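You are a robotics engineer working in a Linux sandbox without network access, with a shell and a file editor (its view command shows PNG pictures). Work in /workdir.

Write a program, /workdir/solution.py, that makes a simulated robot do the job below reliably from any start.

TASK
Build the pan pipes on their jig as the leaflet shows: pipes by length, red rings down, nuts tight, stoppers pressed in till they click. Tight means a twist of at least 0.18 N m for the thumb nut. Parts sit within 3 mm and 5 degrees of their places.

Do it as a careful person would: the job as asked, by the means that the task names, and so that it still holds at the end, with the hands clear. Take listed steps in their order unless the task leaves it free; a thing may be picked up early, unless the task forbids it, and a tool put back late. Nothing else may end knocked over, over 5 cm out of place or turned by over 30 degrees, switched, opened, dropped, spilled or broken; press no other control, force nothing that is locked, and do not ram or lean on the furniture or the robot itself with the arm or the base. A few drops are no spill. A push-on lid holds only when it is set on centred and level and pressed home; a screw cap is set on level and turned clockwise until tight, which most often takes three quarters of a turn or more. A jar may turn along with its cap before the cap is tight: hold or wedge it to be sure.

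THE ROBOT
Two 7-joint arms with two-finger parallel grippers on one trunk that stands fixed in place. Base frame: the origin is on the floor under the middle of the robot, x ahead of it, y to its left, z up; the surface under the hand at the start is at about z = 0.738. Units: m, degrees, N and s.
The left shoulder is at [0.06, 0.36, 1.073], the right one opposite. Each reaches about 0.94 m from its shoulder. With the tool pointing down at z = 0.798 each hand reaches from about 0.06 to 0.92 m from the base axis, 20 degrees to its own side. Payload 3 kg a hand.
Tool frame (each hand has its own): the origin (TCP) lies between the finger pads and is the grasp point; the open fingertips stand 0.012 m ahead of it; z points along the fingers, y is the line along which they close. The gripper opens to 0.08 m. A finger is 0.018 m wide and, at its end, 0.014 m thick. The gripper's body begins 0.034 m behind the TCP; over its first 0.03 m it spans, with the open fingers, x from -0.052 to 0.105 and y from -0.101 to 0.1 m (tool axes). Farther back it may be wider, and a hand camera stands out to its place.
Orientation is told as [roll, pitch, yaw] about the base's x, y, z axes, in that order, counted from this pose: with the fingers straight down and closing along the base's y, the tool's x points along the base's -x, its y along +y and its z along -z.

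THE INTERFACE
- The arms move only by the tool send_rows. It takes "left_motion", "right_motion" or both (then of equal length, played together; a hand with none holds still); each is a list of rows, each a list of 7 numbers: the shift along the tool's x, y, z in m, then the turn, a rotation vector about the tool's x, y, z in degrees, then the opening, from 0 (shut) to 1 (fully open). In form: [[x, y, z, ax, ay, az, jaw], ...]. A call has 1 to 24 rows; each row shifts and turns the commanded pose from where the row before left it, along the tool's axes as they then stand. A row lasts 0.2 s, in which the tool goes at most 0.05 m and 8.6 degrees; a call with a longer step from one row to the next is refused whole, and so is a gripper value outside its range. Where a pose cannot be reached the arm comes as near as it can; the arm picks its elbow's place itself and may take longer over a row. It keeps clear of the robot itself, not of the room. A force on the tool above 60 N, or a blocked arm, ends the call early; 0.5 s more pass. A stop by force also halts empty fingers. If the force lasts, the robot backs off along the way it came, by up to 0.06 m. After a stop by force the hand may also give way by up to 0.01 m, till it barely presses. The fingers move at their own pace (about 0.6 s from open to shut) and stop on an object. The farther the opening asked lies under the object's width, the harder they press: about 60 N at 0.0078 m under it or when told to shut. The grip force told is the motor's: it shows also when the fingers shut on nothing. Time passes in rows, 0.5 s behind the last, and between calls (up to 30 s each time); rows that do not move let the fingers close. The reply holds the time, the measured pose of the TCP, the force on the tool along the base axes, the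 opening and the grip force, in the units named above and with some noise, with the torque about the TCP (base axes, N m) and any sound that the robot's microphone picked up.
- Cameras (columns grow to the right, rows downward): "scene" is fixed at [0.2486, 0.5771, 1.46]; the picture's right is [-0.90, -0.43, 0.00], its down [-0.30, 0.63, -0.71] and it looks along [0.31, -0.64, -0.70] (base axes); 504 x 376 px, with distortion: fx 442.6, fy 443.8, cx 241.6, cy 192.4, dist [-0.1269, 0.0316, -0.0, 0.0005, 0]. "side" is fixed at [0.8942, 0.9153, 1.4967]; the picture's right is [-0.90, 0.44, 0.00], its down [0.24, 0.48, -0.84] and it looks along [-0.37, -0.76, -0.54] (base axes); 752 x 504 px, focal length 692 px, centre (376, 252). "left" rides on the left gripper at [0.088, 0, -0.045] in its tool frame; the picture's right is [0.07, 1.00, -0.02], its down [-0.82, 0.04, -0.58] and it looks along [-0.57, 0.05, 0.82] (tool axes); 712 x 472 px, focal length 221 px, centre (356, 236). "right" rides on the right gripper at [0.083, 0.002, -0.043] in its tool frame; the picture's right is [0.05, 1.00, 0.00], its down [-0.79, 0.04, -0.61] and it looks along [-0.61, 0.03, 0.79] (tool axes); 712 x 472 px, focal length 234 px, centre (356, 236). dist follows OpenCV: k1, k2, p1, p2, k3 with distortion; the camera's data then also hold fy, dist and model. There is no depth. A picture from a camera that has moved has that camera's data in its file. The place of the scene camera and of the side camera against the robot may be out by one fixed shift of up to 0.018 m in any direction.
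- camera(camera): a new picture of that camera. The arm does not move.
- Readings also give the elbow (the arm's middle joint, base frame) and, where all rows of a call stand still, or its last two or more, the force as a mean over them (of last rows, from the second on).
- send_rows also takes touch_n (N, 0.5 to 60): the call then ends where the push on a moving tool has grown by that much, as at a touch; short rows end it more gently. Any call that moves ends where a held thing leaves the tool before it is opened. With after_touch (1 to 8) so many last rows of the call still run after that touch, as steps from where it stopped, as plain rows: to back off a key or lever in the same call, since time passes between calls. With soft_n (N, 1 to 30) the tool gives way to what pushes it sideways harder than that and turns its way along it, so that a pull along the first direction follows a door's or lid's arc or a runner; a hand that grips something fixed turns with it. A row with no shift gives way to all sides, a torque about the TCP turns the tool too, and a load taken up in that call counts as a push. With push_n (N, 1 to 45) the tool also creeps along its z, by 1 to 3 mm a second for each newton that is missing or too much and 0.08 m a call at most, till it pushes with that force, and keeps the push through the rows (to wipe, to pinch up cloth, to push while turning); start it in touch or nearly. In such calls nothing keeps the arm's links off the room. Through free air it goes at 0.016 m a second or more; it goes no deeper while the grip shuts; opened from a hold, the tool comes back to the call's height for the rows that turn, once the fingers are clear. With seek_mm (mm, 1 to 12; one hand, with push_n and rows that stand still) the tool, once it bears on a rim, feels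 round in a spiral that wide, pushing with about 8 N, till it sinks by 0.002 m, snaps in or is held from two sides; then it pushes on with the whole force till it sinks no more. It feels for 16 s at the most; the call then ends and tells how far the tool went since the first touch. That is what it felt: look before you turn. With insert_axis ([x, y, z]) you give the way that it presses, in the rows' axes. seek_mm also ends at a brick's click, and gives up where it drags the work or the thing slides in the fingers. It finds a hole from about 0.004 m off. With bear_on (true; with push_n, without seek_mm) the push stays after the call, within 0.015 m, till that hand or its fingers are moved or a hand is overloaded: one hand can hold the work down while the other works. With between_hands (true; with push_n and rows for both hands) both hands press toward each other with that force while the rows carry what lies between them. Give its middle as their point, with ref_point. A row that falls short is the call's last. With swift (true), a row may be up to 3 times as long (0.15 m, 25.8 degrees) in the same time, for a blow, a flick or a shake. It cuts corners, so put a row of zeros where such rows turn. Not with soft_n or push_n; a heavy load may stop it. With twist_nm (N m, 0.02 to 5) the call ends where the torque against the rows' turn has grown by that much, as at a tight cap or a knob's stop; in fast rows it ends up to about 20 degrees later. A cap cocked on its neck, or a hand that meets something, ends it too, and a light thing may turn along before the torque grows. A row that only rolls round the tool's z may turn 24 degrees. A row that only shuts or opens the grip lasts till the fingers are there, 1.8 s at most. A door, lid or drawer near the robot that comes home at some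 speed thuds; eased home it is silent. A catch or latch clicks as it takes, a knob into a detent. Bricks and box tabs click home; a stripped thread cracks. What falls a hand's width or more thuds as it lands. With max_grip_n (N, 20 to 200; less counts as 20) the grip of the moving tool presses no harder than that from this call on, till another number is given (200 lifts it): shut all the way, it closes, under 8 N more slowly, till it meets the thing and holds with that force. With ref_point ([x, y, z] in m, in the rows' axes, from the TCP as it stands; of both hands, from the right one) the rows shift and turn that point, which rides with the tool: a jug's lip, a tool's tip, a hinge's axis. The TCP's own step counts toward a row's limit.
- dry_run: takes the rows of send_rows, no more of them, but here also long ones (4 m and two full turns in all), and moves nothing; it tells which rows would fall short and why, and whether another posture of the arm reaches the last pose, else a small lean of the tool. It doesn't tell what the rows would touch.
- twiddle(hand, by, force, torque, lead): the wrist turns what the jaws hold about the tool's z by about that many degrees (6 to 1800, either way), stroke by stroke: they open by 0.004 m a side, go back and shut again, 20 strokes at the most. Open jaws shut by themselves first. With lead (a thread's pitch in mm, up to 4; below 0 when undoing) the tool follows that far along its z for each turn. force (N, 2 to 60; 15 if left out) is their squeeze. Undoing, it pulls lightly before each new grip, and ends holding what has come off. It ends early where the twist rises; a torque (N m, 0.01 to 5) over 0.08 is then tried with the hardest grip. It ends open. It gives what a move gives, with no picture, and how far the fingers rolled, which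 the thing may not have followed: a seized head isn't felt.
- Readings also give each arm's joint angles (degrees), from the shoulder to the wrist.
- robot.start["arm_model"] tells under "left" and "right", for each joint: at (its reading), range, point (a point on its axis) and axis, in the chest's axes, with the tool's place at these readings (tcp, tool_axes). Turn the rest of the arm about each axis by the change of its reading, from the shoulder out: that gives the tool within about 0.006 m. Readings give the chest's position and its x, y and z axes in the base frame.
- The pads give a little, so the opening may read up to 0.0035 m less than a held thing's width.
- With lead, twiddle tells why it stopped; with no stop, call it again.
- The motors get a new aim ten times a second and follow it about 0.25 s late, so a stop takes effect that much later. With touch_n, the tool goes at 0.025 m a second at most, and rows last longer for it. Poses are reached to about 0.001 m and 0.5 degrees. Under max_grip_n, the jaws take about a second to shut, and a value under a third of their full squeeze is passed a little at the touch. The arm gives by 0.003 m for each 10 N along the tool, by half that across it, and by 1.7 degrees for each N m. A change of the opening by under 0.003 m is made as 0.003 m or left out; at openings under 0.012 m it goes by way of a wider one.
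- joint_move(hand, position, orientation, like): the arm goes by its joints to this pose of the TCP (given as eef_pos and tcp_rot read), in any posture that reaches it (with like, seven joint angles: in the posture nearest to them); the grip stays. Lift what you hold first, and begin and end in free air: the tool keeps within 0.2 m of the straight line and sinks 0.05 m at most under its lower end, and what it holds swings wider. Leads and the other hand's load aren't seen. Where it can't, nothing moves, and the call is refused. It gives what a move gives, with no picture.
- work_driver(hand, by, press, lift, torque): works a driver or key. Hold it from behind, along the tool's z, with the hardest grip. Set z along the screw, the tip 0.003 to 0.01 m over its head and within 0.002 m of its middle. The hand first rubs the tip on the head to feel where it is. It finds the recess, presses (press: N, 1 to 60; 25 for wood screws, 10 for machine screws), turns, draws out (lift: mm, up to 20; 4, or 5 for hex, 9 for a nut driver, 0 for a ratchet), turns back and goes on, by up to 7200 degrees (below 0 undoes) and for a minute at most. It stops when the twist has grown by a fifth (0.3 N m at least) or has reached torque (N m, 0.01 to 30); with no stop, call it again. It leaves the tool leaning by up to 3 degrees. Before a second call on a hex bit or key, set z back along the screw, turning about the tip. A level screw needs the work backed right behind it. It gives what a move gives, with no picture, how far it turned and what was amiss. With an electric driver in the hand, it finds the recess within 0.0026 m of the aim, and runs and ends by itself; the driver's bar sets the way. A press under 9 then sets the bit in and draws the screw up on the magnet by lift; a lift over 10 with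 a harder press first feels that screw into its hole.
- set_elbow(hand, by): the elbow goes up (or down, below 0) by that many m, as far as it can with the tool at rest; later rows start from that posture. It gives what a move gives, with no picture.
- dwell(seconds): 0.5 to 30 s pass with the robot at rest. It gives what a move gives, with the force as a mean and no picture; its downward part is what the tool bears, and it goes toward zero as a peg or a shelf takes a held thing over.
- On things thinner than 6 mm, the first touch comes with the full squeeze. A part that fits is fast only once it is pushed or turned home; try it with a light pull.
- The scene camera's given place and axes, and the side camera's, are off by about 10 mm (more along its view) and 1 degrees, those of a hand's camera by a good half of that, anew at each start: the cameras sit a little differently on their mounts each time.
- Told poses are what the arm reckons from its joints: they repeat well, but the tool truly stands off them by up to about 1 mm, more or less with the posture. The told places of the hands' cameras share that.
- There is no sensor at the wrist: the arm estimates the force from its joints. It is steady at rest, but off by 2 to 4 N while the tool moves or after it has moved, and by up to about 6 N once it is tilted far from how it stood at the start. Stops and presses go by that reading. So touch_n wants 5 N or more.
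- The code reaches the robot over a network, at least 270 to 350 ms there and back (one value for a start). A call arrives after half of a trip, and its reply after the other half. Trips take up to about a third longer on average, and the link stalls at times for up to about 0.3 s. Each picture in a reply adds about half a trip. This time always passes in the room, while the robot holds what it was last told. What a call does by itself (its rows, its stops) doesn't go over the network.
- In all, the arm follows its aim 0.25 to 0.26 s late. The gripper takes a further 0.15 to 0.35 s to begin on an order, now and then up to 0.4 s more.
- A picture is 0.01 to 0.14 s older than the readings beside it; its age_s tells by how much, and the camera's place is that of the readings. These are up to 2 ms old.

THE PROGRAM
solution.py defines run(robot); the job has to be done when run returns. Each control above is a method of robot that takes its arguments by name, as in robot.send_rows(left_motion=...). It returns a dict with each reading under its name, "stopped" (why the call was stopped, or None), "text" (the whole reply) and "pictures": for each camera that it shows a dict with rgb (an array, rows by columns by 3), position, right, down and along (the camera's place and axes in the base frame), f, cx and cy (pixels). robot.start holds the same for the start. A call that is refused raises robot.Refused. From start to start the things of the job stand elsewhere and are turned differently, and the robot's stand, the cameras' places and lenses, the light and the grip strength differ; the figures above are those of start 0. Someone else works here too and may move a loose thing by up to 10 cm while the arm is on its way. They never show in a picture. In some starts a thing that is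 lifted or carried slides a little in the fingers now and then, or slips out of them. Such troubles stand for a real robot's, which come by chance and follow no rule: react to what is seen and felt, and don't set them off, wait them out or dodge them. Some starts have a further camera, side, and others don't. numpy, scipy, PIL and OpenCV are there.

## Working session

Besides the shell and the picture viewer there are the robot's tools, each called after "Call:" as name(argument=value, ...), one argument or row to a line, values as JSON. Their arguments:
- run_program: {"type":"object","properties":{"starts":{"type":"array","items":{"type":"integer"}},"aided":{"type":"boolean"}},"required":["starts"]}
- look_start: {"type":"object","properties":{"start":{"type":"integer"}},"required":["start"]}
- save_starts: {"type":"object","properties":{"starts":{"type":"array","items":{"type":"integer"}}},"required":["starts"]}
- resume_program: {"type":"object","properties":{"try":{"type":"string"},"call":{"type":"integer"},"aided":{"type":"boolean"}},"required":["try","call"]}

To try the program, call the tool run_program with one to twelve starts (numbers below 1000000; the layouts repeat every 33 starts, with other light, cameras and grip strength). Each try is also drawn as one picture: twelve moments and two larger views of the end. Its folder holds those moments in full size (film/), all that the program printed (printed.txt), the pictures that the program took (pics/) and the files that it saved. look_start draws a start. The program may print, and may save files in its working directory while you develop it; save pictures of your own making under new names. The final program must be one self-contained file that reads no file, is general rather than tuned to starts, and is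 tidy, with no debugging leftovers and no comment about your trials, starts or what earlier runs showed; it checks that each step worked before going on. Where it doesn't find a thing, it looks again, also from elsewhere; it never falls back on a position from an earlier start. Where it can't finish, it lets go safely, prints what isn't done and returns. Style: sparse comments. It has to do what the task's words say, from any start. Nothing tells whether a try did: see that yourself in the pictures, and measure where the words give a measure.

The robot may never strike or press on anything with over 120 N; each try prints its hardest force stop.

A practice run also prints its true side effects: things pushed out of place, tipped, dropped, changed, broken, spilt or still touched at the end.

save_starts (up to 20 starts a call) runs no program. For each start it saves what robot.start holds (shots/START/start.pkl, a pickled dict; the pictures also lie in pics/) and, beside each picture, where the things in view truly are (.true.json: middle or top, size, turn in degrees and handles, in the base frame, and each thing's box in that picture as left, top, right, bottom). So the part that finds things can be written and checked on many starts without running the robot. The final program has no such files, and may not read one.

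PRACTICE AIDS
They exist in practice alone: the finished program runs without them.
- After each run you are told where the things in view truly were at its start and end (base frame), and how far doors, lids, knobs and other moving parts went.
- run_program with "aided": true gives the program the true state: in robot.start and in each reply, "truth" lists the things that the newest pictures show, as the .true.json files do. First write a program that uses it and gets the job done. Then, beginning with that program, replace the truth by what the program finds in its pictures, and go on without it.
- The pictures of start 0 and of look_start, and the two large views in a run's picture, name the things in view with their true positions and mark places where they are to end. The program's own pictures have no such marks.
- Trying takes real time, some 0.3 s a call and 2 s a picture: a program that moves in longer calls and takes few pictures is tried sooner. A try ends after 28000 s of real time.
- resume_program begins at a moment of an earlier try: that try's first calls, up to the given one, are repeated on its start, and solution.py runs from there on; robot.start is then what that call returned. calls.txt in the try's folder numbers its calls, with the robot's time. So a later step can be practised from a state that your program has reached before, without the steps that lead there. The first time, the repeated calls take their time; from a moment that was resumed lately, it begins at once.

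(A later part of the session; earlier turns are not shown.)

```bash
cd /workdir/src && cat f_job.py
```

```text
# x, z: the place on the jig; lead: how far above it the part meets the work; short: how far above it the part may stop.
Seat = namedtuple('Seat', 'name kind x z lead short')
BAND_SEATS = [Seat('post band', 'post band', 0, POCKET_FLOOR, POCKET_TOP - POCKET_FLOOR, 3.3),
              Seat('plain band', 'plain band', 0, BAND_TOP - BAND_THICK, POST_TOP - COLLAR_TOP, 3.3)]
NUT_SEATS = [Seat(name, 'nut', x, BAND_TOP, POCKET_FLOOR + POST_TOP - BAND_TOP, 8.5)
             for name, x in (('right nut', -POST_X), ('left nut', POST_X))]
PIPE_SEATS = [Seat(kind, kind, x, JIG_TOP, BAND_TOP - JIG_TOP, 9) for kind, x in zip(PIPES, HOLES_X)]
STOPPER_SEATS = [Seat(f'stopper of {kind}', 'stopper', x, JIG_TOP + PIPES[kind] - SHANK, SHANK, 7)
                 for kind, x in zip(PIPES, HOLES_X)]
TIGHT = .18
GRIP_FORCE = {'band': 50, 'nut': 28, 'pipe': 28, 'stopper': 38}
# Where a camera looks at first: x toward its own side, y, distance, yaw and pitch.
TOUR = ((20, 0, 260, 0, 30), (20, 0, 240, 0, -5), (20, 0, 240, 50, 5), (20, 0, 210, -50, 30), (0, 0, 220, -100, 0),
        (190, -110, 360, 0, 30), (310, -110, 360, 0, 30), (260, -20, 360, 0, 30))
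# Where a laden hand looks at the seat from: toward the seat, sideways and up.
LOOKOUTS = (0, 55, 60), (0, 50, 100), (0, 25, 70), (0, 55, 5), (0, 0, 35)
BAND_LOOKOUTS = (-70, 80, 0), (-20, 80, 0), (-20, 80, 50)
# Where a part is tried in turn, along and across the camera's view, when it lands on the rim of its seat.
PECKS = (0, 0), (0, 0), (1, 0), (-1, 0), (0, .8), (0, -.8), (2, 0), (-2, 0), (3.2, 0), (-3.2, 0)


def eye_over(point, distance, yaw=0., pitch=30.):
    """The tool pose whose camera looks at the point."""
    return tool(point, yaw, pitch) @ pose(np.multiply([.59, 0, -.81], distance) - [85, 0, -44])


def clearance(thing):
    return 38 if thing.kind in PIPES else 26


def aligned(arm, goal, target):
    """The tool pose near the goal that puts the arm's load on the target."""
    turn = heading((inv(target) @ goal @ arm.grasp)[:3, 0])
    return target @ pose(yaw=round(turn / 180) * 180 if family(arm.load.kind) == 'band' else turn) @ inv(arm.grasp)


class Job:
    def __init__(self, robot):
        self.arms = [Arm(robot, side) for side in ('right', 'left')]
        self.bench = self.planner = self.origin = self.vanished = None
        self.parts = {}

    def find_rings(self, arm):
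        for spot in ((600, -120), (560, 60), (500, -260), (680, -200), (450, 0)):
            arm.move(arm.within_reach(tool([*spot, 1110], 0, 30)), rest=2)
            view = arm.look()
            for row in find_rows(*view.discs(pose([580, 0, 755]), (330, 480), (6.2, 0, -1), (12.5, 1, 1)), RINGS_X, 1):
                return Thing('rings', row @ pose(-10 * UP))
        raise Trouble('the work is nowhere to be seen')

    def tour(self, arm, rings):
        """Calibrates the arm's camera on the row of rings and returns the views that show its half of the mat."""
        views, sightings = [], []
        for x, y, distance, yaw, pitch in TOUR:
            goal = eye_over(rings.world([x * arm.sign, y, 0]), distance, yaw * arm.sign, pitch)
            high = rings.T[2, 3] + (190 if views and x < 100 else 280)
            arm.follow(through(arm.aim, *map(arm.within_reach, (at_level(arm.aim, high), at_level(goal, high), goal))), 80, 3)
            views.append(arm.look())
            if len(views) == 1:
                mat = rings.world(list(itertools.product(range(-200, 201, 10), range(-50, 51, 10), [0])))
                arm.camera.gain = 128 / np.median(sample(views[0].rgb, views[0].project(mat[views[0].shows(mat)])), 0)
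                fit([rings], views, (7, 7, 3, 0, 0, 1))
                centre_rings(rings, views)
            if sighting := sight_rings(views[-1], rings, 7):
                sightings.append(sighting)
                error = calibrate(sightings, rings)
        arm.move(shifted(parking(rings, arm), [100, -100 * arm.sign, 0]))
        arm.fold(parking(rings, arm))
        if len(sightings) < 5 or error > 1:
            arm.camera = Camera()
            raise Trouble(f'the {arm.side} camera could not be calibrated')
        return [views[0], views[3], *views[-3:]]

    def locate(self):
        for arm in self.arms:
            arm.move(at_level(arm.aim, 1110))
        self.arms[1].move(tool([420, 420, 1110]))
        rings = self.find_rings(self.arms[0])
        views = [view for arm in self.arms for view in self.tour(arm, rings)]
        centre_rings(rings, views)
        fit([rings], views, (1, 1, 1, 0, 0, .3, .5))
        self.bench = Bench(rings)
        self.planner = Planner(self.bench, self.arms)
        self.follow_work(views[:2])
        self.bench.search(views)
        self.vanished = rings.middle

    def park(self, arm):
        spot = parking(self.bench.rings, arm)
        if arm.height_over(spot) < -30:
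            arm.follow(self.planner.room(arm).way_to(shifted(spot, [135, -280 * arm.sign, 0]), arm.gap))
        if apart(spot, arm.aim, 8, 5):
            arm.fold(spot)

    def travel(self, arm, goal, opening=None, ignore=()):
        self.park(self.planner.partner(arm))
        if arm.twisted and not arm.load and norm((goal - arm.aim)[:2, 3]) > 30:
            self.park(arm)
        arm.follow(self.planner.room(arm, *ignore).way_to(goal, max(arm.gap, opening or 0)), opening, rest=2)

    def look_at(self, point, distance):
        goal = eye_over(point, distance)
        arm = min(self.arms, key=lambda arm: norm(arm.within_reach(goal) - goal) + norm(arm.aim - goal) / 5)
        self.travel(arm, arm.within_reach(goal), 80)
        return arm.look()

    def overviews(self, near):
        spots = [(x, -90, 0) for x in (-330, -210, -70, 70, 210, 330)] + [(x, 70, 0) for x in (-280, -100, 100, 280)]
        spots = self.bench.rings.world(spots) + self.planner.whim * self.planner.random.normal(size=3) * [2, 2, 0]
        for spot in sorted(spots, key=lambda spot: norm(spot - near)):
            with suppress(NoWay):
                yield self.look_at(spot, 350)

    def survey(self, near):
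        """Looks over the mat, beginning near that point, until nothing is missing."""
        views, source = [], self.overviews(near)
        while self.bench.missing and (view := next(source, None)):
            views.append(view)
            self.bench.search(views, hasty=True)
            if len(views) == 4:
                self.bench.search_fallen(views)
        self.bench.search_fallen(views)
        self.bench.search(views)

    def survey_anew(self):
        views = list(self.overviews(self.bench.rings.world([-400, 0, 0])))
        known, self.bench.loose = self.bench.loose, []
        self.bench.search(views)
        self.bench.search_fallen(views)
        for thing in known:
            self.bench.add(thing)

    def observe(self, arm):
        view = arm.look()
        for thing in self.bench.check(view):
            self.vanished = thing.middle
        if self.vanished is not None:
            self.bench.search([view], hasty=True)
        return view

    def follow_work(self, views):
        if not (self.bench.follow_work(views) or self.bench.find_work(views[0]) and self.bench.follow_work(views)):
            raise Trouble('the jig is not where it was')

    def follow_load(self, arm):
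        """Takes a view and measures in it how the load lies in the fingers: about as it was taken, or slid."""
        view, load, frame = arm.look(), arm.load, pose(arm.T[:3, 3], angles(arm.T)[0])
        if Trace([load], view, self.bench.things).share > .2:
            free = {'stopper': (0, 1, 1, 0, 0, 0), 'pipe': (0, 1, 1, 1, 1, 0)}.get(family(load.kind), 1)
            spreads = np.multiply([(.6, .4, .6, .3, 1, .3), (3, .4, 4, .3, 6, .3)], free)
            trials = [self.bench.make(load.kind, load.T) for _ in spreads]
            scores = [fit([trial], [view], spread, self.bench.things, frame, 3) for trial, spread in zip(trials, spreads)]
            if max(scores) < .7 * Bench.SURE[family(load.kind)]:
                raise Trouble(f'the {load.kind} is not held as planned')
            seen = trials[int(scores[1] > 1.1 * scores[0])]
            if load.kind not in PIPES or self.bench.follow_tip(seen, view, frame[:3, 3]):
                load.T, arm.grasp = seen.T, inv(arm.T) @ seen.T
        view.carried.append(self.bench.make(load.kind, load.T))
        return view

    def reach(self, move):
        """Brings the fingers to the thing, unless a closer look calls for a new plan."""
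        arm, thing, bench = move.arm, move.thing, self.bench
        planned, views = thing.T @ move.hold, []
        for lift, ignore in ((115, []), (clearance(thing), [thing])):
            self.travel(arm, lifted(thing.T @ move.hold, lift), move.opening, ignore)
            views.append(self.observe(arm))
            if self.vanished is not None or apart(planned, thing.T @ move.hold, 4, 12):
                return False
        fit([thing], views, np.maximum(doubt_of(thing, .7), (0, 0, .7, 0, 0, 0)), bench.things)
        arm.settle(lifted(thing.T @ move.hold, clearance(thing) - 4))
        if arm.descend(thing.T @ move.hold, 2 * (move.rest is not None and not stance(thing))) > 2.5:
            raise Trouble(f'the fingers were stopped on the way to the {thing.kind}')
        return True

    def take(self, move):
        arm, thing = move.arm, move.thing
        arm.jaws(0, 2, max_grip_n=GRIP_FORCE[family(thing.kind)])
        if abs(arm.gap - move.width + 1) > (3 if move.rest is None or thing.kind in PIPES else 9):
            arm.jaws(move.opening)
            raise Trouble(f'the grip missed the {thing.kind}')
        arm.load, arm.grasp = thing, pose((inv(arm.T) @ thing.T @ move.hold)[:3, 3] * [1, 0, 1]) @ inv(move.hold)
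        self.origin = thing.T
        self.bench.loose.remove(thing)
        self.bench.held.append(thing)
        arm.rise(clearance(thing))

    def shove(self, move):
        arm, start = move.arm, at_level(move.arm.aim, move.goal[2, 3])
        self.bench.loose.remove(move.thing)
        self.vanished = move.rest[:3, 3]
        arm.send([start] + between(start, move.goal, 5), touch_n=14)
        arm.move(shifted(arm.aim, 3 * unit((start - move.goal)[:3, 3]) + 3 * UP), 2)
        arm.rise(32)

    def let_go(self, arm, place, among):
        thing, arm.load = arm.load, None
        thing.T = place
        self.bench.held.remove(thing)
        among.append(thing)
        arm.jaws(arm.gap + 6.5, 1)
        arm.rise(32)

    def put_down(self, arm, goal, target, place):
        """Sets the load down in the target pose, from which it settles in the given place."""
        height = 14 if arm.load.radius < 30 else 32
        for _ in range(2 * int(arm.load.kind in PIPES and target[2, 2] > .9)):
            self.travel(arm, lifted(goal, height))
            self.follow_load(arm)
            goal = aligned(arm, goal, target)
        self.travel(arm, lifted(goal, height))
        if arm.descend(goal, 3) > height - 10:
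            raise Trouble(f'something is in the way under the {arm.load.kind}')
        self.let_go(arm, place, self.bench.loose)

    def host(self, seat):
        if seat.kind == 'stopper':
            return [self.parts[PIPE_SEATS[STOPPER_SEATS.index(seat)]]]
        return [self.parts[BAND_SEATS[0]]] if seat.kind == 'nut' else []

    def target(self, seat):
        jig = self.bench.jig
        at = jig.world([seat.x, 0, seat.z])
        for host in self.host(seat):
            at = host.world([seat.x, 0, seat.z - POCKET_FLOOR] if seat.kind == 'nut' else UP * (host.height - SHANK))
        return pose(at, heading(jig.T[:3, 0]))

    def lookout(self, arm, above):
        """A pose beside the given one from which the load does not hide its seat; a band stays low over the stoppers."""
        level, room, found = pose(yaw=angles(above)[0]), self.planner.room(arm), [(np.inf, above)]
        offsets, stride = LOOKOUTS, np.inf
        if family(arm.load.kind) == 'band':
            above, offsets, stride = at_level(above, self.bench.mat + 54), BAND_LOOKOUTS, 12
        for rank, (back, side, lift) in enumerate(offsets):
            poses = np.array([shifted(above, apply(level, [back, side * sign, lift])) for sign in (1, -1)])
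            if best := self.planner.choose(room, poses, arm.gap, stride):
                found.append((best[0] + 6 * rank, best[1]))
        return cheapest(found)[1]

    def sight(self, arm, goal, seat):
        """Measures the load and its seat from two places, and returns the tool pose that joins them."""
        views = []
        for first in (True, False):
            above = shifted(goal, UP * (seat.lead + 9))
            self.travel(arm, self.lookout(arm, above) if first else above, ignore=[] if first else self.host(seat))
            views.append(self.follow_load(arm))
            if seat.kind != 'stopper':
                self.follow_work(views)
            for host in [] if first else self.host(seat):
                self.bench.follow_top(host, seat.x * (seat.kind == 'nut'), views)
            goal = aligned(arm, goal, self.target(seat))
        return goal

    def insert(self, arm, goal, seat):
        """Lowers the load and tells whether it has gone into its seat; if not, it is lifted clear again."""
        arm.settle(shifted(goal, UP * (seat.lead + 4)))
        left = arm.descend(goal, 4)
        if seat.kind == 'stopper' and 4 < left < seat.lead:
            left = arm.descend(goal, 6, (14,))
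        hole = pose(self.target(seat)[:3, 3] + UP * (seat.lead - BAND_THICK / 2), angles(goal)[0])
        for pitch, roll in (2.2, 0), (-4.4, 0), (2.2, 1.6), (0, -3.2):
            if seat.kind in PIPES and seat.short <= left < seat.lead - 15:  # it stands on the lower band
                arm.rise(3.5)
                arm.move(hole @ pose(pitch=pitch, roll=roll) @ inv(hole) @ arm.aim, 2)
                left = arm.descend(goal, 4)
        if family(seat.kind) == 'band':
            if left > 2:
                arm.rub(3)
                arm.descend(goal, 4)
            self.follow_load(arm)
            left = max(arm.height_over(goal), arm.load.world([[POST_X, 0, 0], [-POST_X, 0, 0]])[:, 2].max()
                       - self.target(seat)[2, 3] - 1)
        if left >= seat.short:
            arm.rise(goal[2, 3] + seat.lead + 9 - arm.aim[2, 3])
        return left < seat.short

    def build_in(self, move, seat):
        arm, goal = move.arm, move.goal
        try:
            for x, y in PECKS:
                goal = self.sight(arm, goal, seat)
                if apart(goal, move.goal, np.inf, 25):
                    raise Trouble(f'the {seat.kind} has turned in the fingers')
                if self.insert(arm, shifted(goal, apply(pose(yaw=angles(goal)[0]), [x, y, 0])), seat):
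                    break
            else:
                raise Trouble(f'the {seat.kind} does not go in')
        except Slip:
            miss = (arm.load.T - self.target(seat))[:3, 3]
            if norm(miss[:2]) > 3:
                raise
            if miss[2] > 24:  # what has fallen into its seat is taken again and set in properly
                self.let_go(arm, self.target(seat), self.bench.loose)
                raise
        self.parts[seat] = move.thing
        self.let_go(arm, self.target(seat), self.bench.built)

    def confirm(self, seat, view):
        """A part that is not seen on its seat is looked for; if it turns up elsewhere, its step has failed."""
        bench, thing = self.bench, self.parts[seat]
        if not bench.is_seated(thing, view):
            bench.built.remove(self.parts.pop(seat))
            self.survey(thing.middle)
            if any(other.kind == thing.kind and norm(other.middle - thing.middle) > 8 for other in bench.loose):
                raise Trouble(f'the {seat.kind} did not stay in its place')
            bench.loose = [other for other in bench.loose if other.kind != thing.kind]
            bench.built.append(thing)
            self.parts[seat] = thing

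    def give_up(self, seat):
        """The fingers have found the seat empty, so its part has to be looked for."""
        self.vanished = self.parts[seat].middle
        self.bench.built.remove(self.parts.pop(seat))
        raise Trouble(f'the {seat.kind} did not stay in its place')

    def mount(self, seat):
        """Brings a part to the seat, if need be by way of a rest on the mat, and returns the arm that did it."""
        for _ in range(10):
            if self.vanished is not None or all(thing.kind != seat.kind for thing in self.bench.loose):
                self.survey(self.bench.rings.middle if self.vanished is None else self.vanished)
                self.vanished = None
            move = self.planner.plan(seat.kind, self.target(seat), *self.host(seat))
            if not move:
                raise Trouble(f'no {seat.kind} is within reach')
            if not self.reach(move):
                self.planner.whim += 1.5
            elif not move.opening:
                self.shove(move)
            else:
                self.take(move)
                if move.rest is None:
                    self.build_in(move, seat)
                    return move.arm
                self.put_down(move.arm, move.goal, move.goal @ inv(move.hold), move.rest)
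        raise Trouble(f'the {seat.kind} could not be taken')

    def tighten(self, seat):
        at = self.target(seat)[:3, 3] + 16.5 * UP
        arm, (yaw, stroke) = max(((arm, self.planner.sweep(arm, at)) for arm in self.arms),
                                 key=lambda pair: pair[1][1] - norm(pair[0].aim[:3, 3] - at) / 20)
        if stroke < 60:
            raise Trouble('there is no room to turn the nut')
        opening, torques = 24.6 * self.bench.scale + 7, [0, 0]
        self.travel(arm, tool(at + 35 * UP, yaw), opening)
        self.follow_work([arm.look()])
        at = self.target(seat)[:3, 3] + 16.5 * UP
        arm.settle(tool(at + 18 * UP, yaw))
        if arm.descend(tool(at, yaw)) > 3:
            raise Trouble('the fingers do not get round the nut')
        for turned in range(0, 4200, stroke):
            arm.move(tool(at, yaw), rest=0)
            arm.jaws(0, max_grip_n=GRIP_FORCE['nut'])
            if arm.gap < 12:
                self.give_up(seat)
            if abs(arm.gap - 23.5 * self.bench.scale) > 3:
                raise Trouble('the grip missed the nut')
            stopped = arm.roll(stroke, 23.5 if turned + stroke < 1500 else 12, twist_nm=.24)
            arm.jaws(opening)
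            arm.roll(20 - (yaw - angles(arm.aim)[0] + 20) % 360, 23.5)
            for _ in range(4 * stopped):  # the torque reading is only good at rest
                torques = sorted([*torques, arm.wrench(8)])
                if torques[-1] > 1.5 * TIGHT or torques[-3] > 1.15 * TIGHT:
                    return arm.rise(35)
        raise Trouble('the nut does not get tight')

    def press(self, seat):
        """Presses the stopper home with the shut fingertips, unless it has clicked already."""
        if any(arm.snapped for arm in self.arms):
            return
        poses = shifted(self.target(seat) @ ALL_ROUND @ DOWNWARD, UP * (STOPPER_HEIGHT * self.bench.scale + 12.3))
        best = cheapest((*choice, arm) for arm in self.arms
                        if (choice := self.planner.choose(self.planner.room(arm, self.parts[seat]), poses, 0, 100)))
        if not best:
            raise Trouble('the stopper is out of reach')
        _, home, arm = best
        self.travel(arm, shifted(home, 16 * UP), 0)
        arm.settle(shifted(home, 12 * UP))
        arm.descend(home, 2)
        left = arm.push(home[2, 3] - 6) - home[2, 3]
        if left < -6:
            self.give_up(seat)
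        if left > 3 and not arm.snapped:
            raise Trouble('the stopper does not go home')

    def fit_part(self, seat):
        if seat not in self.parts:
            for arm in self.arms:
                arm.snapped = False
            arm = self.mount(seat)
            if not self.host(seat):
                self.confirm(seat, arm.look())
        if seat.kind == 'nut':
            self.tighten(seat)
        if seat.kind == 'stopper':
            self.press(seat)

    def recover(self):
        """Brings both hands clear and empty; what one still holds goes back where it came from."""
        for arm in self.arms:
            load, arm.load = arm.load, None
            arm.send([], rest=4)
            arm.aim = arm.T
            if load and arm.gap < 5:
                self.bench.held.remove(load)
                self.vanished = load.middle
            else:
                arm.load = load
            if not arm.load and arm.opening < 2 < arm.gap:
                arm.jaws(arm.gap + 7)
            if arm.aim[2, 3] < 1060:
                arm.rise(60 if arm.load else 30)
            if arm.load:
                self.put_down(arm, self.origin @ inv(arm.grasp), self.origin, self.origin)
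        if self.planner:
            self.withdraw()

    def release(self):
        """Sets what a hand still holds down right under it."""
        for arm in self.arms:
            if arm.load:
                arm.descend(at_level(arm.aim, self.bench.mat))
                self.let_go(arm, arm.load.T, self.bench.loose)

    def withdraw(self):
        for arm in sorted(self.arms, key=lambda arm: arm.aim[2, 3]):
            self.park(arm)

    def steps(self):
        yield 'find the work', self.locate
        for seat in BAND_SEATS + NUT_SEATS + PIPE_SEATS + STOPPER_SEATS:
            yield f'fit the {seat.name}', partial(self.fit_part, seat)
        yield 'bring the hands clear', self.withdraw

    def attempt(self, name, step, errors):
        """Tries the step until it works; slips come by chance, but other failures call for other choices and a new look."""
        failures, last = 0, None
        for _ in range(14):
            try:
                if self.planner:
                    self.planner.whim = 3. * failures
                if last:
                    self.recover()
                if self.planner and failures in (2, 5) and not isinstance(last, Slip):
                    self.survey_anew()
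                step()
                return True
            except errors as error:
                print(f'{name}: {error}')
                failures, last = failures + (not isinstance(error, Slip)), error
                if failures == 8:
                    break
        return False


def run(robot):
    job, errors = Job(robot), (Trouble, robot.Refused)
    steps = list(job.steps())
    while steps and job.attempt(*steps[0], errors):
        steps.pop(0)
    if steps:
        for step in (job.recover, job.release, job.withdraw) if job.planner else ():
            with suppress(*errors):
                step()
        print('Not done:', '; '.join(name for name, _ in steps[:-1] or steps))
    else:
        print('The pan pipes are built.')
```

```bash
cd /workdir/src && cat z_debug.py; cd ../dev; cat build.py; ls; ls /workdir; ls /workdir/runs | tail -30
```

```text
import pickle as _pk, time as _tm, base64 as _b64, traceback as _tb
np.set_printoptions(precision=2, suppress=True, linewidth=200)
cv2.setNumThreads(1)
_D = dict(n=0, calls=0, job=None, t=0, t0=_tm.time(), truth={})
def _log(*a): print('%6.1f #%d' % (_D['t'], _D['calls']), *a, file=open('log.txt', 'a'))
def _p(T): return '[%.1f %.1f %.1f | %.1f %.1f %.1f]' % (*T[:3, 3], *angles(T))
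def _d(a, b): s = inv(a) @ b; return np.r_[s[:3, 3], Rotation.from_matrix(s[:3, :3]).as_rotvec(degrees=True)]
def _state(j):
    b = j.bench
    if not b: return None
    return dict(rings=(b.rings.T, b.scale), built=[(t.kind, t.T) for t in b.built], loose=[(t.kind, t.T) for t in b.loose],
                held=[(t.kind, t.T) for t in b.held], cams={a.side: (a.camera.mount, a.camera.gain) for a in j.arms},
                parts={s.name: b.built.index(t) for s, t in j.parts.items() if t in b.built})
_DRY = 0
def _drop(r, name, k):
    arm = _D.get('carry')
    if not (_DROP and arm and arm.load and name == 'send_rows' and list(k) == [arm.side + '_motion']): return None
    rng = _D.setdefault('rng', np.random.default_rng([_DROP['seed'], int(abs(arm.load.T[0, 3]) * 10)]))
    if _D['drops'] >= np.ceil(_DROP[family(arm.load.kind)]): return None
    rows = k[arm.side + '_motion']
    for i, row in enumerate(rows[:21]):
        if rng.random() < norm(row[:3]) * 2 * _DROP[family(arm.load.kind)] ** .5:
            tail = (rows[i:i + 2] + [[0] * 7] * 2)[:3]
            r.send_rows(**{arm.side + '_motion': rows[:i] + [x[:6] + [(arm.gap + 9) / 80] for x in tail]})
            R = r.send_rows(**{arm.side + '_motion': [[0] * 7] * 3}); _D['calls'] += 1
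            if R[arm.side + '_finger_gap'] < .005:
                R['stopped'] = 'harness: the held thing left the tool'; _D['drops'] += 1; _D['fails'] = 0
                _log('  DROP', arm.load.kind, _D['job'].bench.rings.local(np.array(R[arm.side + '_eef_pos']) * 1000).round().tolist())
            else: R['stopped'] = 'harness: caught again'
            return R
class _Robot:
    def __init__(s, r): s.r, s.start, s.Refused = r, r.start, r.Refused
    def __getattr__(s, name):
        def call(**k):
            R = _drop(s.r, name, k) or getattr(s.r, name)(**k); _D['calls'] += 1; _D['t'] = R.get('time', _D['t'])
            if name == 'dry_run':
                _D['calls'] -= _DRY
                if 'short' in R['text']: _log('  DRY', R['text'][:170].replace('\n', ' '))
            elif name == 'camera':
                _D['pic'] = R['pictures'][k['camera']]; _D['tr'] = R.get('truth')
            else:
                h = 'left' if 'left_motion' in k or k.get('hand') == 'left' else 'right'; rows = k.get(h + '_motion', [])
                _log('   .', h[0], len(rows), {a: b for a, b in k.items() if 'motion' not in a} or '', np.array(R[h + '_eef_pos']) * 1000, R[h + '_tcp_rot'][::-1],
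                     'F', R[h + '_ft_force'], 'Tz', R[h + '_ft_torque'][2], 'gap %.1f' % (R[h + '_finger_gap'] * 1000), R[h + '_grasp_force'],
                     (R['stopped'] or '')[11:75], R.get('heard') or '', [l[:260] for l in R['text'].split('\n') if 'short' in l or 'reach' in l] or '')
            return R
        return call
def _wrap(cls, name, before=None, after=None):
    f = getattr(cls, name)
    def g(s, *a, **k):
        m = before(s, *a, **k) if before else None
        r = f(s, *a, **k)
        if after: after(s, m, r, *a, **k)
        return r
    setattr(cls, name, g)
def _look(arm, m, v):
    P = dict(_D['pic']); P['rgb'] = cv2.imencode('.png', v.rgb)[1]
    _pk.dump(dict(pic=P, side=arm.side, T=arm.T, gap=arm.gap, state=_state(_D['job']), truth=_D['tr'], call=_D['calls']), open('v%03d.pkl' % _D['n'], 'wb'))
    v.n = _D['n']; _log('  look v%03d' % _D['n'], arm.side, _tb.extract_stack()[-3].name); _D['n'] += 1
_wrap(Arm, 'look', None, _look)
def _true(t):
    L = _D.get('tr') or []; L = L['things'] if isinstance(L, dict) else L
    e = sorted((t.middle - np.array(x['centre']) * 1000 for x in L if 'centre' in x), key=norm)
    return 'err %s' % e[0] if e and norm(e[0]) < 12 else ''
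_wrap(Planner, 'plan', lambda s, *a: _tm.time(), lambda s, t, m, *a: _log(' PLAN %.0fs' % (_tm.time() - t), m and (m.arm.side, m.thing.kind, stance(m.thing), 'cost %.0f' % m.cost, 'at', s.bench.rings.local(m.thing.middle).round().tolist(), _p(m.thing.T @ m.hold), 'open %.1f' % m.opening, 'build' if m.rest is None else 'rest' if m.opening else 'drag', _p(m.goal))))
_wrap(Job, 'follow_load', lambda s, arm: arm.grasp, lambda s, g, r, arm: _log('  load moved', _d(inv(arm.grasp), inv(g)), 'tip', (arm.grasp - g)[:3, 3], 'score', np.array(_D['fits'][-2:]), _true(arm.load)))
_wrap(Bench, 'follow_work', lambda s, v: s.jig.T, lambda s, T, r, v: _log('  work moved', r, _d(T, s.jig.T), '%.2f' % _D['fits'][-1], _true(s.built[:3][-1])))
_wrap(Bench, 'follow_top', lambda s, p, x, v: p.T, lambda s, T, r, p, x, v: _log('  top moved', _d(T, p.T)[:3], '%.2f' % _D['fits'][-1]))
_wrap(Bench, 'check', None, lambda s, m, r, v: r and _log('  GONE', [(t.kind, s.rings.local(t.middle).round().tolist()) for t in r]))
_wrap(Bench, 'search', lambda s, *a, **k: list(s.loose), lambda s, m, r, *a, **k: _log('  search', [(t.kind, stance(t), s.rings.local(t.middle).round().tolist()) for t in s.loose if t not in m], 'missing', s.missing))
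_wrap(Bench, 'add', lambda s, t: t in s.loose, lambda s, m, r, t: not m and t in s.loose and _D['calls'] > 50 and all(o.kind != t.kind or norm(o.middle - t.middle) > 6 for o in _D.get('old', [])) and _log('  FOUND', t.kind, s.rings.local(t.middle).round().astype(int).tolist(), 'yaw %.0f tilt %.0f' % (heading((inv(s.rings.T) @ t.T)[:3, 0 if 'band' in t.kind else 2]), np.degrees(np.arccos(t.T[2, 2] * .99999)))))
_wrap(Bench, 'is_seated', None, lambda s, m, r, t, v: _log('  seated' if r else '  NOT SEATED', t.kind, '%.2f' % _D['fits'][-1], _true(t)))
_wrap(Arm, 'descend', None, lambda s, m, r, g, *a: _log('  descend left %.1f' % r, 'off', (s.T - g)[:2, 3]))
_wrap(Job, 'reach', lambda s, mv: mv.thing.T, lambda s, T, r, mv: _log('  reached', r, _d(T, mv.thing.T)))
_wrap(Job, 'take', None, lambda s, T, r, mv: _log('  picked', 'gap %.1f of %.1f' % (mv.arm.gap, mv.width)))
_wrap(Job, 'insert', None, lambda s, m, r, arm, g, seat: _log('  inserted', r, _d(aligned(arm, arm.T, s.target(seat)) @ arm.grasp, arm.load.T)))
_wrap(Arm, 'follow', None, lambda s, m, r, P, *a, **k: apart(P[-1], s.T, 3, 2) and _log('  MISSED', _p(P[-1]), _p(s.T), s.read('joint angles'), s.reply['text'][-300:].replace('\n', ' ')))
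_wrap(Job, 'tour', None, lambda s, m, r, arm, rings: _log('  CAMERA', _d(np.eye(4), arm.camera.mount), 'rings', rings.T[:3, 3], '%.2f' % heading(rings.T[:3, 0]), '%.4f' % rings.scale))
_wrap(Job, 'survey_anew', lambda s: _D.update(old=list(s.bench.loose)), lambda s, m, r: _D.update(old=[]))
_wrap(Arm, 'rub', None, lambda s, m, r, *a: _log('  rub'))
_wrap(Arm, 'push', None, lambda s, m, r, fl: _log('  pushed %.1f' % (r - fl - 6), s.snapped))
def _swing(arm):
    _, w, _ = arm.posture(arm.T); ax = unit(w[0] - arm.shoulder); e = arm.read('elbow') * 1000 - arm.shoulder
    return heading([e @ unit(UP - ax * ax[2]), e @ unit(np.cross(UP, ax))])
_wrap(Job, 'travel', None, lambda s, m, r, arm, *a, **k: abs(_swing(arm)) > 25 and _log('  SWING %.0f' % _swing(arm), arm.read('joint angles').round()))
_wrap(Arm, 'fold', lambda s, g: s.read('joint angles').round(), lambda s, m, r, g: _log('  fold', m, s.read('joint angles').round()))
_wrap(Arm, 'wrench', None, lambda s, m, r, a: _log('  wrench %.2f' % r))
_fit = fit
def fit(*a, **k):
    r = _fit(*a, **k); _D['fits'] = _D.get('fits', [])[-3:] + [r]; return r
_cal = calibrate
def calibrate(*a):
    r = _cal(*a); _log('  rms %.2f' % r, len(a[0])); return r
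class _Quit(BaseException): pass
_attempt = Job.attempt
def _att(s, name, step, errors):
    _log('STEP', name, 'real %.0fs' % (_tm.time() - _D['t0']))
    _pk.dump((name, _state(s)), open('s%04d.pkl' % _D['calls'], 'wb'))
    def g():
        try: return step()
        except Exception as e:
            _log('TROUBLE', repr(e), '' if isinstance(e, Trouble) else _tb.format_exc()); _D['bad'] = _D.get('bad', 0) + 1
            if _D['bad'] > _MAXBAD or not isinstance(e, errors): raise _Quit from None
            _D['fails'] += 1 + 2 * ('within reach' in str(e))
            if _DROP and _D['fails'] > 3: raise _Skip from None
            raise
    _D['drops'] = _D['fails'] = 0
    if name.startswith('fit the stopper') and all(x.name != name[-6:] for x in s.parts): return True
    try: return _attempt(s, name, g, errors)
    except _Skip:
        _log('SKIP', name, s.bench.missing)
        if 'band' in name: raise _Quit from None
        s.recover(); s.bench.held += [s.bench.make(k, np.eye(4)) for k in s.bench.missing]
        return True
class _Skip(BaseException): pass
_bi = Job.build_in
def _bi2(s, move, seat):
    _D['carry'] = move.arm
    try: return _bi(s, move, seat)
    finally: _D['carry'] = None
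Job.build_in = _bi2
Job.attempt = _att
_steps = Job.steps
def _st(s):
    _D['job'] = s; L = list(_steps(s))
    if _RESUME:
        _D['calls'], (name, S) = _pk.loads(_b64.b64decode(_RESUME))
        b = s.bench = Bench(Thing('rings', *S['rings'])); s.planner = Planner(b, s.arms)
        b.built, b.loose = ([b.make(*x) for x in S[k]] for k in ('built', 'loose')); b.jig = b.built[0]
        for a in s.arms: a.camera.mount, a.camera.gain = S['cams'][a.side]
        seats = {x.name: x for x in BAND_SEATS + NUT_SEATS + PIPE_SEATS + STOPPER_SEATS}
        s.parts = {seats[k]: b.built[i] for k, i in S['parts'].items()}
        L = L[[n for n, _ in L].index(name):]
    L = [x for x in L if not any(w in x[0] for w in _OMIT)]
    return L[:[n for n, _ in L].index(_STOP)] + L[-1:] if _STOP else L
Job.steps = _st
_run = run
def run(robot):
    try: _run(_Robot(robot))
    except _Quit: print('QUIT')
    _log('END real %.0fs' % (_tm.time() - _D['t0']))
# usage: build.py [final] [resume=TRY:CALL] [stop="step name"] [bad=N] [drop=band,nut,pipe,stopper,seed]
import sys,glob,pickle,base64
o=dict(a.split('=',1) if '=' in a else (a,1) for a in sys.argv[1:])
src='\n\n'.join(open(f).read() for f in sorted(glob.glob('/workdir/src/[a-y]_*.py')))
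if 'final' not in o:
    r=''
    if 'resume' in o:
        t,c,*v=o['resume'].split(':')  # TRY:CALL[:VIEW:step name]
        S=(v[1],pickle.load(open(f'/workdir/runs/{t}/v{int(v[0]):03d}.pkl','rb'))['state']) if v else pickle.load(open(f'/workdir/runs/{t}/s{int(c):04d}.pkl','rb'))
        r=base64.b64encode(pickle.dumps((int(c),S))).decode()
    d=dict(zip(('band','nut','pipe','stopper','seed'),eval(o['drop']))) if 'drop' in o else None
    src+=f"\n\n_DROP={d!r}\n_OMIT={o['omit'].split(',') if 'omit' in o else []!r}\n_RESUME={r!r}\n_STOP={o.get('stop')!r}\n_MAXBAD={int(o.get('bad',25))}\n"+open('/workdir/src/z_debug.py').read()
if 'exp' in o: src+=open(o['exp']).read()
compile(src,'s','exec'); open('/workdir/solution.py','w').write(src); print(len(src.splitlines()),'lines')
base0.py
base1.py
bench1.pkl
bench14.pkl
bench17.pkl
bench18.pkl
bench3.pkl
bench33.pkl
bench36.pkl
bench4.pkl
bench43.pkl
bench67.pkl
bench7.pkl
bench8.pkl
build.py
cal0_left.npy
cal0_right.npy
cal5.pkl
cv
dr
e1.py
e2.py
e3.py
e30.py
e40.py
e41.py
e42.py
e43.py
e44.py
e45.py
e46.py
ed.py
fake.py
frames.pkl
lf
lg
lib.py
m.png
m1.png
montage.py
nuts.py
o1.txt
o2.txt
plot.py
sm
src_019
src_020
src_024
sv
t1.py
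t10.py
t11.py
t12.py
t13.py
t14.py
t15.py
t16.py
t2.py
t20.py
t21.py
t22.py
t23.py
t24.py
t3.py
t30.py
t31.py
t32.py
t33.py
t4.py
t40.py
t41.py
t42.py
t43.py
t44.py
t45.py
t46.py
t47.py
t48.py
t49.py
t5.py
t50.py
t51.py
t52.py
t6.py
t7.py
t8.py
t8b.py
t9.py
truth.py
vis0.py
x1.py
dev
pics
runs
shots
solution.py
src
start0
023_start14
023_start17
023_start18
023_start2
024_start0
024_start13
024_start15
024_start16
024_start18
024_start3
024_start5
024_start9
025_start0
025_start1
025_start10
025_start14
025_start16
025_start2
025_start3
025_start4
025_start6
025_start7
025_start8
025_start9
026_start11
026_start13
026_start16
026_start18
026_start19
026_start5
```

```bash
cd /workdir/dev; cp -r ../src src_026; cat sm dr lg cv sv ed.py; ./sm 026_start11 | cut -c1-220 | head -60
```

```text
#!/usr/bin/env python3
# sm RUN [fromcall] : one line per step
import sys,re
a=int(sys.argv[2]) if len(sys.argv)>2 else 0
cur=None;out=[]
for l in open(f'/workdir/runs/{sys.argv[1]}/log.txt'):
    w=l.split()
    if len(w)<3 or not w[1].startswith('#') or int(w[1][1:])<a: continue
    k=w[2]
    if k=='STEP': out.append(f"{w[1]} {float(w[0]):.0f}s "+' '.join(w[3:-2]).replace('the ','').replace('stopper of pipe','stop')+':')
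    elif not out: continue
    elif k=='PLAN':
        m=re.search(r"\('(\w)\w+', '([\w ]+)', (-?\d), 'cost (\d+)'.*'(build|rest)'",l); out[-1]+=f" [{m[1]}{m[3]} c{m[4]}"+('' if m[5]=='build' else ' rest '+m[2])+']' if m else ' [None]'
    elif k=='descend' and abs(float(w[4]))>1.5: out[-1]+=' d'+w[4]
    elif k=='TROUBLE': out[-1]+=' !'+l[l.index('(')+1:].strip()[:60]
    elif k in('GONE','MISSED'): out[-1]+=' '+k
    elif k=='NOT': out[-1]+=' UNSEATED'+re.search(r' (0\.\d\d)',l)[1]
    elif k=='seated': out[-1]+=' ok'+re.search(r' 0(\.\d\d)',l)[1]
    elif k in('picked','inserted') and w[3]=='False': out[-1]+=' no'+k[0]
    elif k=='work' and w[4]=='False': out[-1]+=' NOWORK'
    elif k=='look' and w[-1]=='look_at': out[-1]+='*'
    elif k=='.':
        for s in('snap','thud','crack','out of reach'):
            if s in l: out[-1]+=' <'+s+'>'
    elif k=='DRY': out[-1]+=' dry'
    elif k=='fold' and abs(float(re.findall(r'-?\d+\.',l[l.index('['):])[2]))>45: out[-1]+=' F'
    elif k=='rub': out[-1]+=' rub'
    elif k=='pushed': out[-1]+=' p'+w[3]+w[4][0]
    elif k=='SWING' and 'sw' not in out[-1][-7:]: out[-1]+=' sw'+w[3]
    elif k=='wrench': out[-1]+=' w'+w[3].replace('0.','.')
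    elif k=='END': out.append(l.strip())
print('\n'.join(o[:330] for o in out))
#!/usr/bin/env python3
# dr RUN... : one line per drop (only the troubled ones unless -a)
import sys,re,glob,collections
C=collections.Counter()
for run in sorted(r for a in sys.argv[1:] if a!='-a' for r in glob.glob('/workdir/runs/'+a)):
  out=[];cur=None
  for l in open(run+'/log.txt'):
    w=l.split()
    if len(w)<3 or not w[1].startswith('#'): continue
    k=w[2]
    if k=='STEP': cur=None; step=' '.join(w[5:-2]).replace('stopper of pipe','stop'); drop=''
    elif k=='DROP': drop=re.sub(r'\.0| ','',l[l.index('['):].strip())
    elif k=='TROUBLE' and 'Slip' in l: cur=[f"{w[1]} {step} {drop or 'REAL'}:"]; out.append(cur); drop=''
    elif k in('TROUBLE','SKIP'):
        if cur is None: cur=[f"{w[1]} {step}:"]; out.append(cur)
        cur.append('!'+l[l.index('(')+2:].strip().replace('the ','')[:34] if k=='TROUBLE' else '!SKIP')
    elif cur is None: continue
    elif k=='look' and w[-1]=='look_at':
        if cur[-1][0]=='v': cur[-1]+='*'
        else: cur.append(w[3])
    elif k=='FOUND' and sum('@' in c for c in cur)<4: cur.append(w[3][:3]+'@'+re.sub(r' ','',l[l.index('['):].strip()).replace('yaw','y').replace('tilt','t'))
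    elif k=='PLAN':
        m=re.search(r"\('(\w)\w+', '([\w ]+)', (-?\d), 'cost (\d+)'.*'(build|rest|drag)'",l); cur.append((f"c{m[4]}"+('' if m[5]=='build' else m[5][0]+':'+m[2][:3])) if m else 'None')
    elif k=='GONE': cur.append('GONE')
    elif k=='NOT': cur.append('UNSEATED')
  print('==',run[14:],l.strip()[:60])
  for c in out:
    s=' '.join(c); bad='!' in s; C[c[0].split()[2 if 'nut' in c[0] else 1][:4],'SKIP' if 'SKIP' in s else 'ok']+=1
    if bad or '-a' in sys.argv: print(s[:260]+(' ..SKIP' if 'SKIP' in s[255:] else ''))
print(sorted(C.items()))
#!/bin/bash
# lg RUN FROMCALL TOCALL [all]
awk -v a=$2 -v b=$3 -v all=$4 '{n=substr($2,2)+0; if(n>=a&&n<=b&&(all!=""||$3!=".")) print}' /workdir/runs/$1/log.txt | tr -s ' ' | cut -c1-${W:-210}
#!/usr/bin/env python3
# cv COLS RUN:view:x,y,z[:r[:kind]] ... crops about a tray point (r in mm; wide 2:1 if r>100); kind = outline drawn from the NEXT view's state
import os; os.environ['OMP_NUM_THREADS']='1'
from lib import *
ims=[]
for a in sys.argv[2:]:
    w=a.split(':'); run=w[0] or run; n=int(w[1]); v,b=lv(run,n); p=b.rings.world(eval(w[2])); r=float(w[3]) if len(w)>3 else 60
    th=[]
    if len(w)>4:
        try: b=lv(run,n+1)[1]
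        except Exception: pass
        th=[t for t in b.loose if t.kind.startswith(w[4])]
    px=r*v.f/max(apply(inv(v.T),p)[2],30); W=(250 if r>100 else 125); k=W/px; c=(v.project(p[None])[0]+.5)*k
    im=cv2.warpAffine(bgr(v.rgb*v.camera.gain*1.25),np.array([[k,0,W-c[0]+k/2],[0,k,125-c[1]+k/2]]),(2*W,250),flags=cv2.INTER_CUBIC)
    for t in th:
        for u in (Trace([t],v,b.things).uv+.5)*k-c+[W,125]: cv2.circle(im,(int(u[0]),int(u[1])),0,(255,255,0),-1)
    ims.append(cv2.rotate(im,cv2.ROTATE_180))
montage(ims,int(sys.argv[1]),'m.png')
#!/usr/bin/env python3
# sv COLS RUN:view ... : views with loose and held things drawn (state of the next view if RUN:view+)
from lib import *
ims=[]
for a in sys.argv[2:]:
    run,n=a.split(':'); k=int(n.strip('+')); v,b=lv(run,k)
    if '+' in n: b=lv(run,k+1)[1]; b.held=[]
    im=full(v,b.loose+b.held,b.things)[20:452,106:606]; ims.append(cv2.resize(im,None,fx=.8,fy=.8,interpolation=cv2.INTER_AREA))
montage(ims,int(sys.argv[1]),'m.png')
import glob
def sub(old,new,count=1):
    hits=[f for f in glob.glob('/workdir/src/*.py') if old in open(f).read()]
    assert len(hits)==1 or (count==0 and hits),(len(hits),old)
    for f in hits:
        s=open(f).read(); assert count==0 or s.count(old)==count,(s.count(old),old); open(f,'w').write(s.replace(old,new))
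def cut(a,b,new):
    hits=[f for f in glob.glob('/workdir/src/[a-y]*.py') if a in open(f).read()]; assert len(hits)==1,(len(hits),a)
    s=open(hits[0]).read(); i=s.index(a); j=s.index(b,i+1) if b else len(s); open(hits[0],'w').write(s[:i]+new+s[j:])
#0 0s find work:
#41 87s fit post band: [r1 c11] d7.8 rub ok.69
#71 177s fit plain band: [r1 c8] !'the plain band slipped out of the fingers')* [r1 c8 rest pipe 1] [r1 c34 rest plain band] sw-32 [r1 c6] sw-27 ok.68
#165 395s fit right nut: [r1 c7] sw-32 d5.5 sw-30 w-.01 w.00 w-.02 w-.04 w.40
#266 590s fit left nut: [r1 c31 rest nut] MISSED [r1 c7] sw-27 !'the nut slipped out of the fingers') [r1 c10] sw-27 d11.7 noi sw-25 d15.2 noi sw-26 d14.8 noi sw-25 d9.3 noi sw-25 d14.8 noi sw-26 d14.5 noi sw-26 d14.9 no
965.0 #488 END real 1475s
```

```bash
cd /workdir/dev; ./lg 026_start11 290 345 a | cut -c1-200
```

```text
 634.1 #290 . r 4 [509.2 85.4 789.6] [6.7, 0.0, -0.1] F [-0.1, -0.8, 0.6] Tz 0.01 gap 37.0 0.2 
 635.1 #291 . r 1 [509.1 85.6 788.5] [6.7, 0.0, -0.1] F [0.0, -1.2, 0.7] Tz 0.01 gap 37.0 0.1 
 638.4 #292 . r 12 {'touch_n': 6} [509.1 85.1 767.9] [6.7, 0.0, -0.1] F [0.5, -0.2, 0.4] Tz 0.2 gap 37.0 0.0 
 638.4 #292 descend left 0.2 off [ 0.08 -0.26]
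 638.4 #292 reached True [-0.29 0.11 0.64 0. 0. -0. ]
 640.7 #293 . r 3 {'max_grip_n': 28} [508.8 85.6 768. ] [6.7, 0.0, -0.1] F [0.3, -0.2, 0.8] Tz 0.07 gap 24.1 26.6 
 642.4 #294 . r 4 [509. 85.7 793.7] [6.7, 0.0, -0.1] F [0.8, 0.8, -1.2] Tz -0.08 gap 24.1 27.0 
 642.4 #294 picked gap 24.1 of 24.7
 648.5 #296 . r 24 [636.5 28. 923.6] [152.5, -0.1, 0.1] F [0.1, 1.1, -0.6] Tz -0.02 gap 24.1 27.2 
 650.8 #297 . r 7 [664.6 15.3 923.3] [-174.6, -0.1, -0.1] F [0.5, -0.8, -0.7] Tz -0.05 gap 24.1 26.7 
 650.8 #297 SWING -27 [ 4. 44. 36. 85. -28. 61. -139.]
 650.8 #298 look v048 right follow_load
 650.8 #298 load moved [ 0.34 0.12 -0.05 0.18 -2.33 0.04] tip [-0.25 0.08 -0.07] score [0.68 0.68] 
 650.8 #298 work moved True [-1.53 -0.58 -0.22 0. 0. -0.52] 0.73 
 650.8 #300 DROP nut [130.0, -103.0, 130.0]
 657.1 #301 . r 11 [660.5 68.4 883. ] [-174.7, 2.2, 0.2] F [0.1, 0.1, -0.2] Tz 0.07 gap 0.0 0.0 e held thing left the tool 
 658.6 #302 . r 2 [660.5 68.4 883. ] [-174.7, 2.2, 0.2] F [0.1, 0.1, -0.3] Tz 0.08 gap 6.0 0.0 
 660.4 #303 . r 5 [660.4 69.1 915.3] [-174.7, 2.2, 0.2] F [-0.1, -0.4, 0.5] Tz -0.15 gap 6.0 0.1 
 660.4 #303 TROUBLE Slip('the nut slipped out of the fingers') 
 662.2 #304 . r 4 [660.3 69.1 915. ] [-174.7, 2.2, 0.2] F [-0.1, -0.5, 0.9] Tz -0.14 gap 6.0 0.1 
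 663.9 #305 . r 4 [660.4 68.9 945. ] [-174.7, 2.2, 0.2] F [-0.5, -1.4, 0.4] Tz -0.07 gap 6.0 0.0 
 665.5 #306 . l 4 [ 335.1 449.7 1113.5] [0.1, -0.1, 0.1] F [-1.3, -0.4, -0.6] Tz -0.01 gap 80.0 0.1 
 671.6 #308 . r 24 [ 520.1 -108.1 1112.1] [48.3, 0.3, 0.1] F [0.0, -0.7, 0.4] Tz -0.1 gap 6.0 0.0 
 674.3 #309 . r 9 [ 470.5 -170.7 1111.5] [0.0, -0.3, -0.1] F [0.3, -0.7, 0.6] Tz 0.02 gap 6.0 0.0 
 676.3 #310 . r 0 {'hand': 'right', 'position': [0.335, -0.45, 1.1127688630209573], 'orientation': [0.0, 0.0, 0.0], 'like': [-18, -50, 0, 156, 0, 75, -18]} [ 334.3 -449.9 1113. ] [0.0, 0.1, 0.1] F [0.
 676.3 #310 fold [ -5. -21. 27. 132. 10. 67. 16.] [-17. -50. -1. 155. -1. 76. -17.]
 676.3 #310 PLAN 0s ('right', 'nut', 1, 'cost 10', 'at', [130.0, -104.0, 83.0], '[661.3 68.3 843.8 | 96.2 0.0 0.0]', 'open 36.7', 'build', '[661.3 68.3 843.8 | -175.0 0.0 0.0]')
 682.5 #312 . r 24 [ 661.2 68.7 1113.2] [96.2, 0.1, 0.0] F [1.3, -0.5, -0.4] Tz 0.05 gap 37.0 0.1 
 685.1 #313 . r 9 [661.1 67.8 958.6] [96.1, 0.1, 0.0] F [0.0, -0.1, 0.8] Tz 0.02 gap 37.0 0.0 
 685.1 #314 look v049 right observe
 688.7 #316 . r 8 [660.7 72.1 870. ] [96.1, 0.0, 0.0] F [0.4, 0.0, 0.6] Tz 0.03 gap 37.0 0.0 
 688.7 #317 look v050 right observe
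 691.4 #318 . r 4 [660.8 72. 864.8] [96.1, 0.1, 0.0] F [0.7, -0.8, 0.5] Tz 0.1 gap 37.0 0.1 
 692.5 #319 . r 1 [659.5 72.7 864.2] [96.1, 0.1, 0.0] F [0.3, -1.1, 1.2] Tz 0.15 gap 37.0 0.0 
 695.7 #320 . r 12 {'touch_n': 6} [659.6 72.4 842.9] [96.1, 0.1, 0.0] F [0.4, 0.6, -0.3] Tz 0.1 gap 37.0 0.2 
 695.7 #320 descend left 0.0 off [-0.59 0.13]
 695.7 #320 reached True [ 4.06 0.68 -0.89 0. 0. 0. ]
 698.1 #321 . r 3 {'max_grip_n': 28} [659.6 72.4 843.1] [96.1, 0.0, 0.0] F [0.4, 0.4, -0.2] Tz 0.12 gap 24.0 26.5 
 699.9 #322 . r 4 [659.9 72.5 869. ] [96.1, 0.1, 0.0] F [0.4, 0.2, -0.6] Tz -0.06 gap 24.0 26.8 
 699.9 #322 picked gap 24.0 of 24.7
 704.5 #324 . r 17 [666. 13.3 923.3] [-174.9, 0.1, 0.0] F [-0.4, -0.1, -0.1] Tz 0.11 gap 24.0 26.7 
 704.5 #324 SWING -27 [ 4. 44. 36. 85. -28. 60. -139.]
 704.5 #325 look v051 right follow_load
 704.5 #325 load moved [ 3.03 0.16 -6.62 0.24 -4.43 0.13] tip [ 1.91 0.09 -6.65] score [0.17 0.59] 
 704.5 #325 work moved True [0.69 1.67 0.99 0. 0. 1.06] 0.57 
 708.6 #327 . r 11 [654.3 68.1 857.8] [-175.1, 4.4, 0.2] F [0.9, -0.5, -0.5] Tz 0.0 gap 24.0 26.7 
 708.6 #327 SWING -29 [ 11. 51. 33. 82. -35. 53. -130.]
 708.6 #328 look v052 right follow_load
 708.6 #328 load moved [ 1.08 0.17 -0.45 -0.11 -0.83 -0.31] tip [ 0.96 0.17 -0.42] score [0.56 0.59] 
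 708.6 #328 work moved True [ 0.33 -0.34 0.61 0. 0. 0.06] 0.38 
 708.6 #328 top moved [ 1.49 -0.89 -0. ] 0.43
 711.1 #329 . r 4 [654.6 70.2 852.7] [-175.1, 5.2, 0.2] F [0.1, -1.4, -0.1] Tz 0.05 gap 24.0 26.7 
 712.2 #330 . r 1 [653.6 70. 851.8] [-175.1, 5.2, 0.1] F [0.8, -0.9, 0.3] Tz 0.09 gap 24.0 26.6 
 714.1 #331 . r 11 {'touch_n': 6} [654.4 70.8 849.8] [-175.1, 5.1, 0.1] F [0.3, 0.1, 1.5] Tz 0.23 gap 24.0 26.5 row 5 (right hand): the force on the tool changed by as much as 
 716.2 #332 . r 12 {'touch_n': 8} [654.7 70.8 849.9] [-175.1, 5.2, -0.1] F [0.9, 0.3, 1.5] Tz 0.0 gap 23.9 27.0 row 6 (right hand): the force on the tool changed by as much as 
 716.2 #332 descend left 11.7 off [0.44 0.36]
 717.3 #333 . r 1 [654.1 70.9 857.2] [-175.0, 5.2, -0.1] F [0.8, -0.7, -1.0] Tz -0.18 gap 23.9 26.8 
 717.3 #333 inserted False [ 0.13 -0.5 18.99 -0.21 -0.06 -0. ]
 721.0 #335 . r 12 [658.2 15.2 917.1] [-175.0, 5.3, 0.3] F [-0.3, 0.7, 0.6] Tz -0.1 gap 23.9 27.1 
 721.0 #335 SWING -25 [ 3. 41. 36. 92. -32. 53. -134.]
 721.0 #336 look v053 right follow_load
 721.0 #336 load moved [-0.37 -0.66 0.13 -0.09 -0.49 -0.13] tip [-0.43 -0.66 0.16] score [0.56 0.56] 
 721.0 #336 work moved True [ 1.6 0.17 0.06 0. 0. -0.12] 0.60 
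 725.2 #338 . r 11 [653.7 71.1 857.7] [-174.9, 5.7, 0.2] F [0.1, -0.2, -0.7] Tz 0.0 gap 23.9 26.9 
 725.2 #338 SWING -28 [ 12. 51. 33. 83. -36. 52. -129.]
 725.2 #339 look v054 right follow_load
 725.2 #339 load moved [ 0.81 -0.17 -0. -0.11 1.24 0.04] tip [ 0.98 -0.16 -0.06] score [0.54 0.55] 
 725.2 #339 work moved True [ 0.72 -1.11 2.26 0. 0. 0.05] 0.46 
 725.2 #339 top moved [-0.5 1.63 0. ] 0.51
 727.6 #340 . r 4 [652.4 70.6 855.6] [-174.9, 4.7, 0.0] F [0.9, -1.1, 2.2] Tz 0.1 gap 23.9 26.9 
 728.7 #341 . r 1 [653.6 71.7 855.8] [-174.9, 4.7, 0.0] F [0.1, -1.0, 4.4] Tz 0.14 gap 23.9 27.5 
 730.3 #342 . r 12 {'touch_n': 6} [653.4 71.9 855.8] [-174.9, 4.9, -0.1] F [0.6, 0.6, -0.3] Tz 0.05 gap 23.9 26.5 row 4 (right hand): the force on the tool changed by as much as 
 732.1 #343 . r 12 {'touch_n': 8} [653.7 71.7 855.8] [-174.9, 4.4, -0.1] F [0.5, -0.4, -0.3] Tz -0.08 gap 23.9 26.4 row 4 (right hand): the force on the tool changed by as much as 
 732.1 #343 descend left 15.2 off [0.57 0.4 ]
 733.2 #344 . r 1 [653.4 71.8 859.8] [-174.9, 4.4, -0.1] F [0.6, -0.3, -1.0] Tz -0.11 gap 23.9 26.1 
 733.2 #344 inserted False [-0.3 -0.48 19.15 0. -0.11 0. ]
```

```bash
cd /workdir/dev; ./cv 5 026_start11:49:130,-103,70:45 :50:130,-103,70:45 :51:130,-103,70:45 :52:130,-103,70:45 :53:130,-103,70:45 :54:130,-103,70:45 :55:130,-103,70:45 :57:130,-103,70:45 :59:130,-103,70:45 :48:130,-103,70:45
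```

```text
(no output)
```

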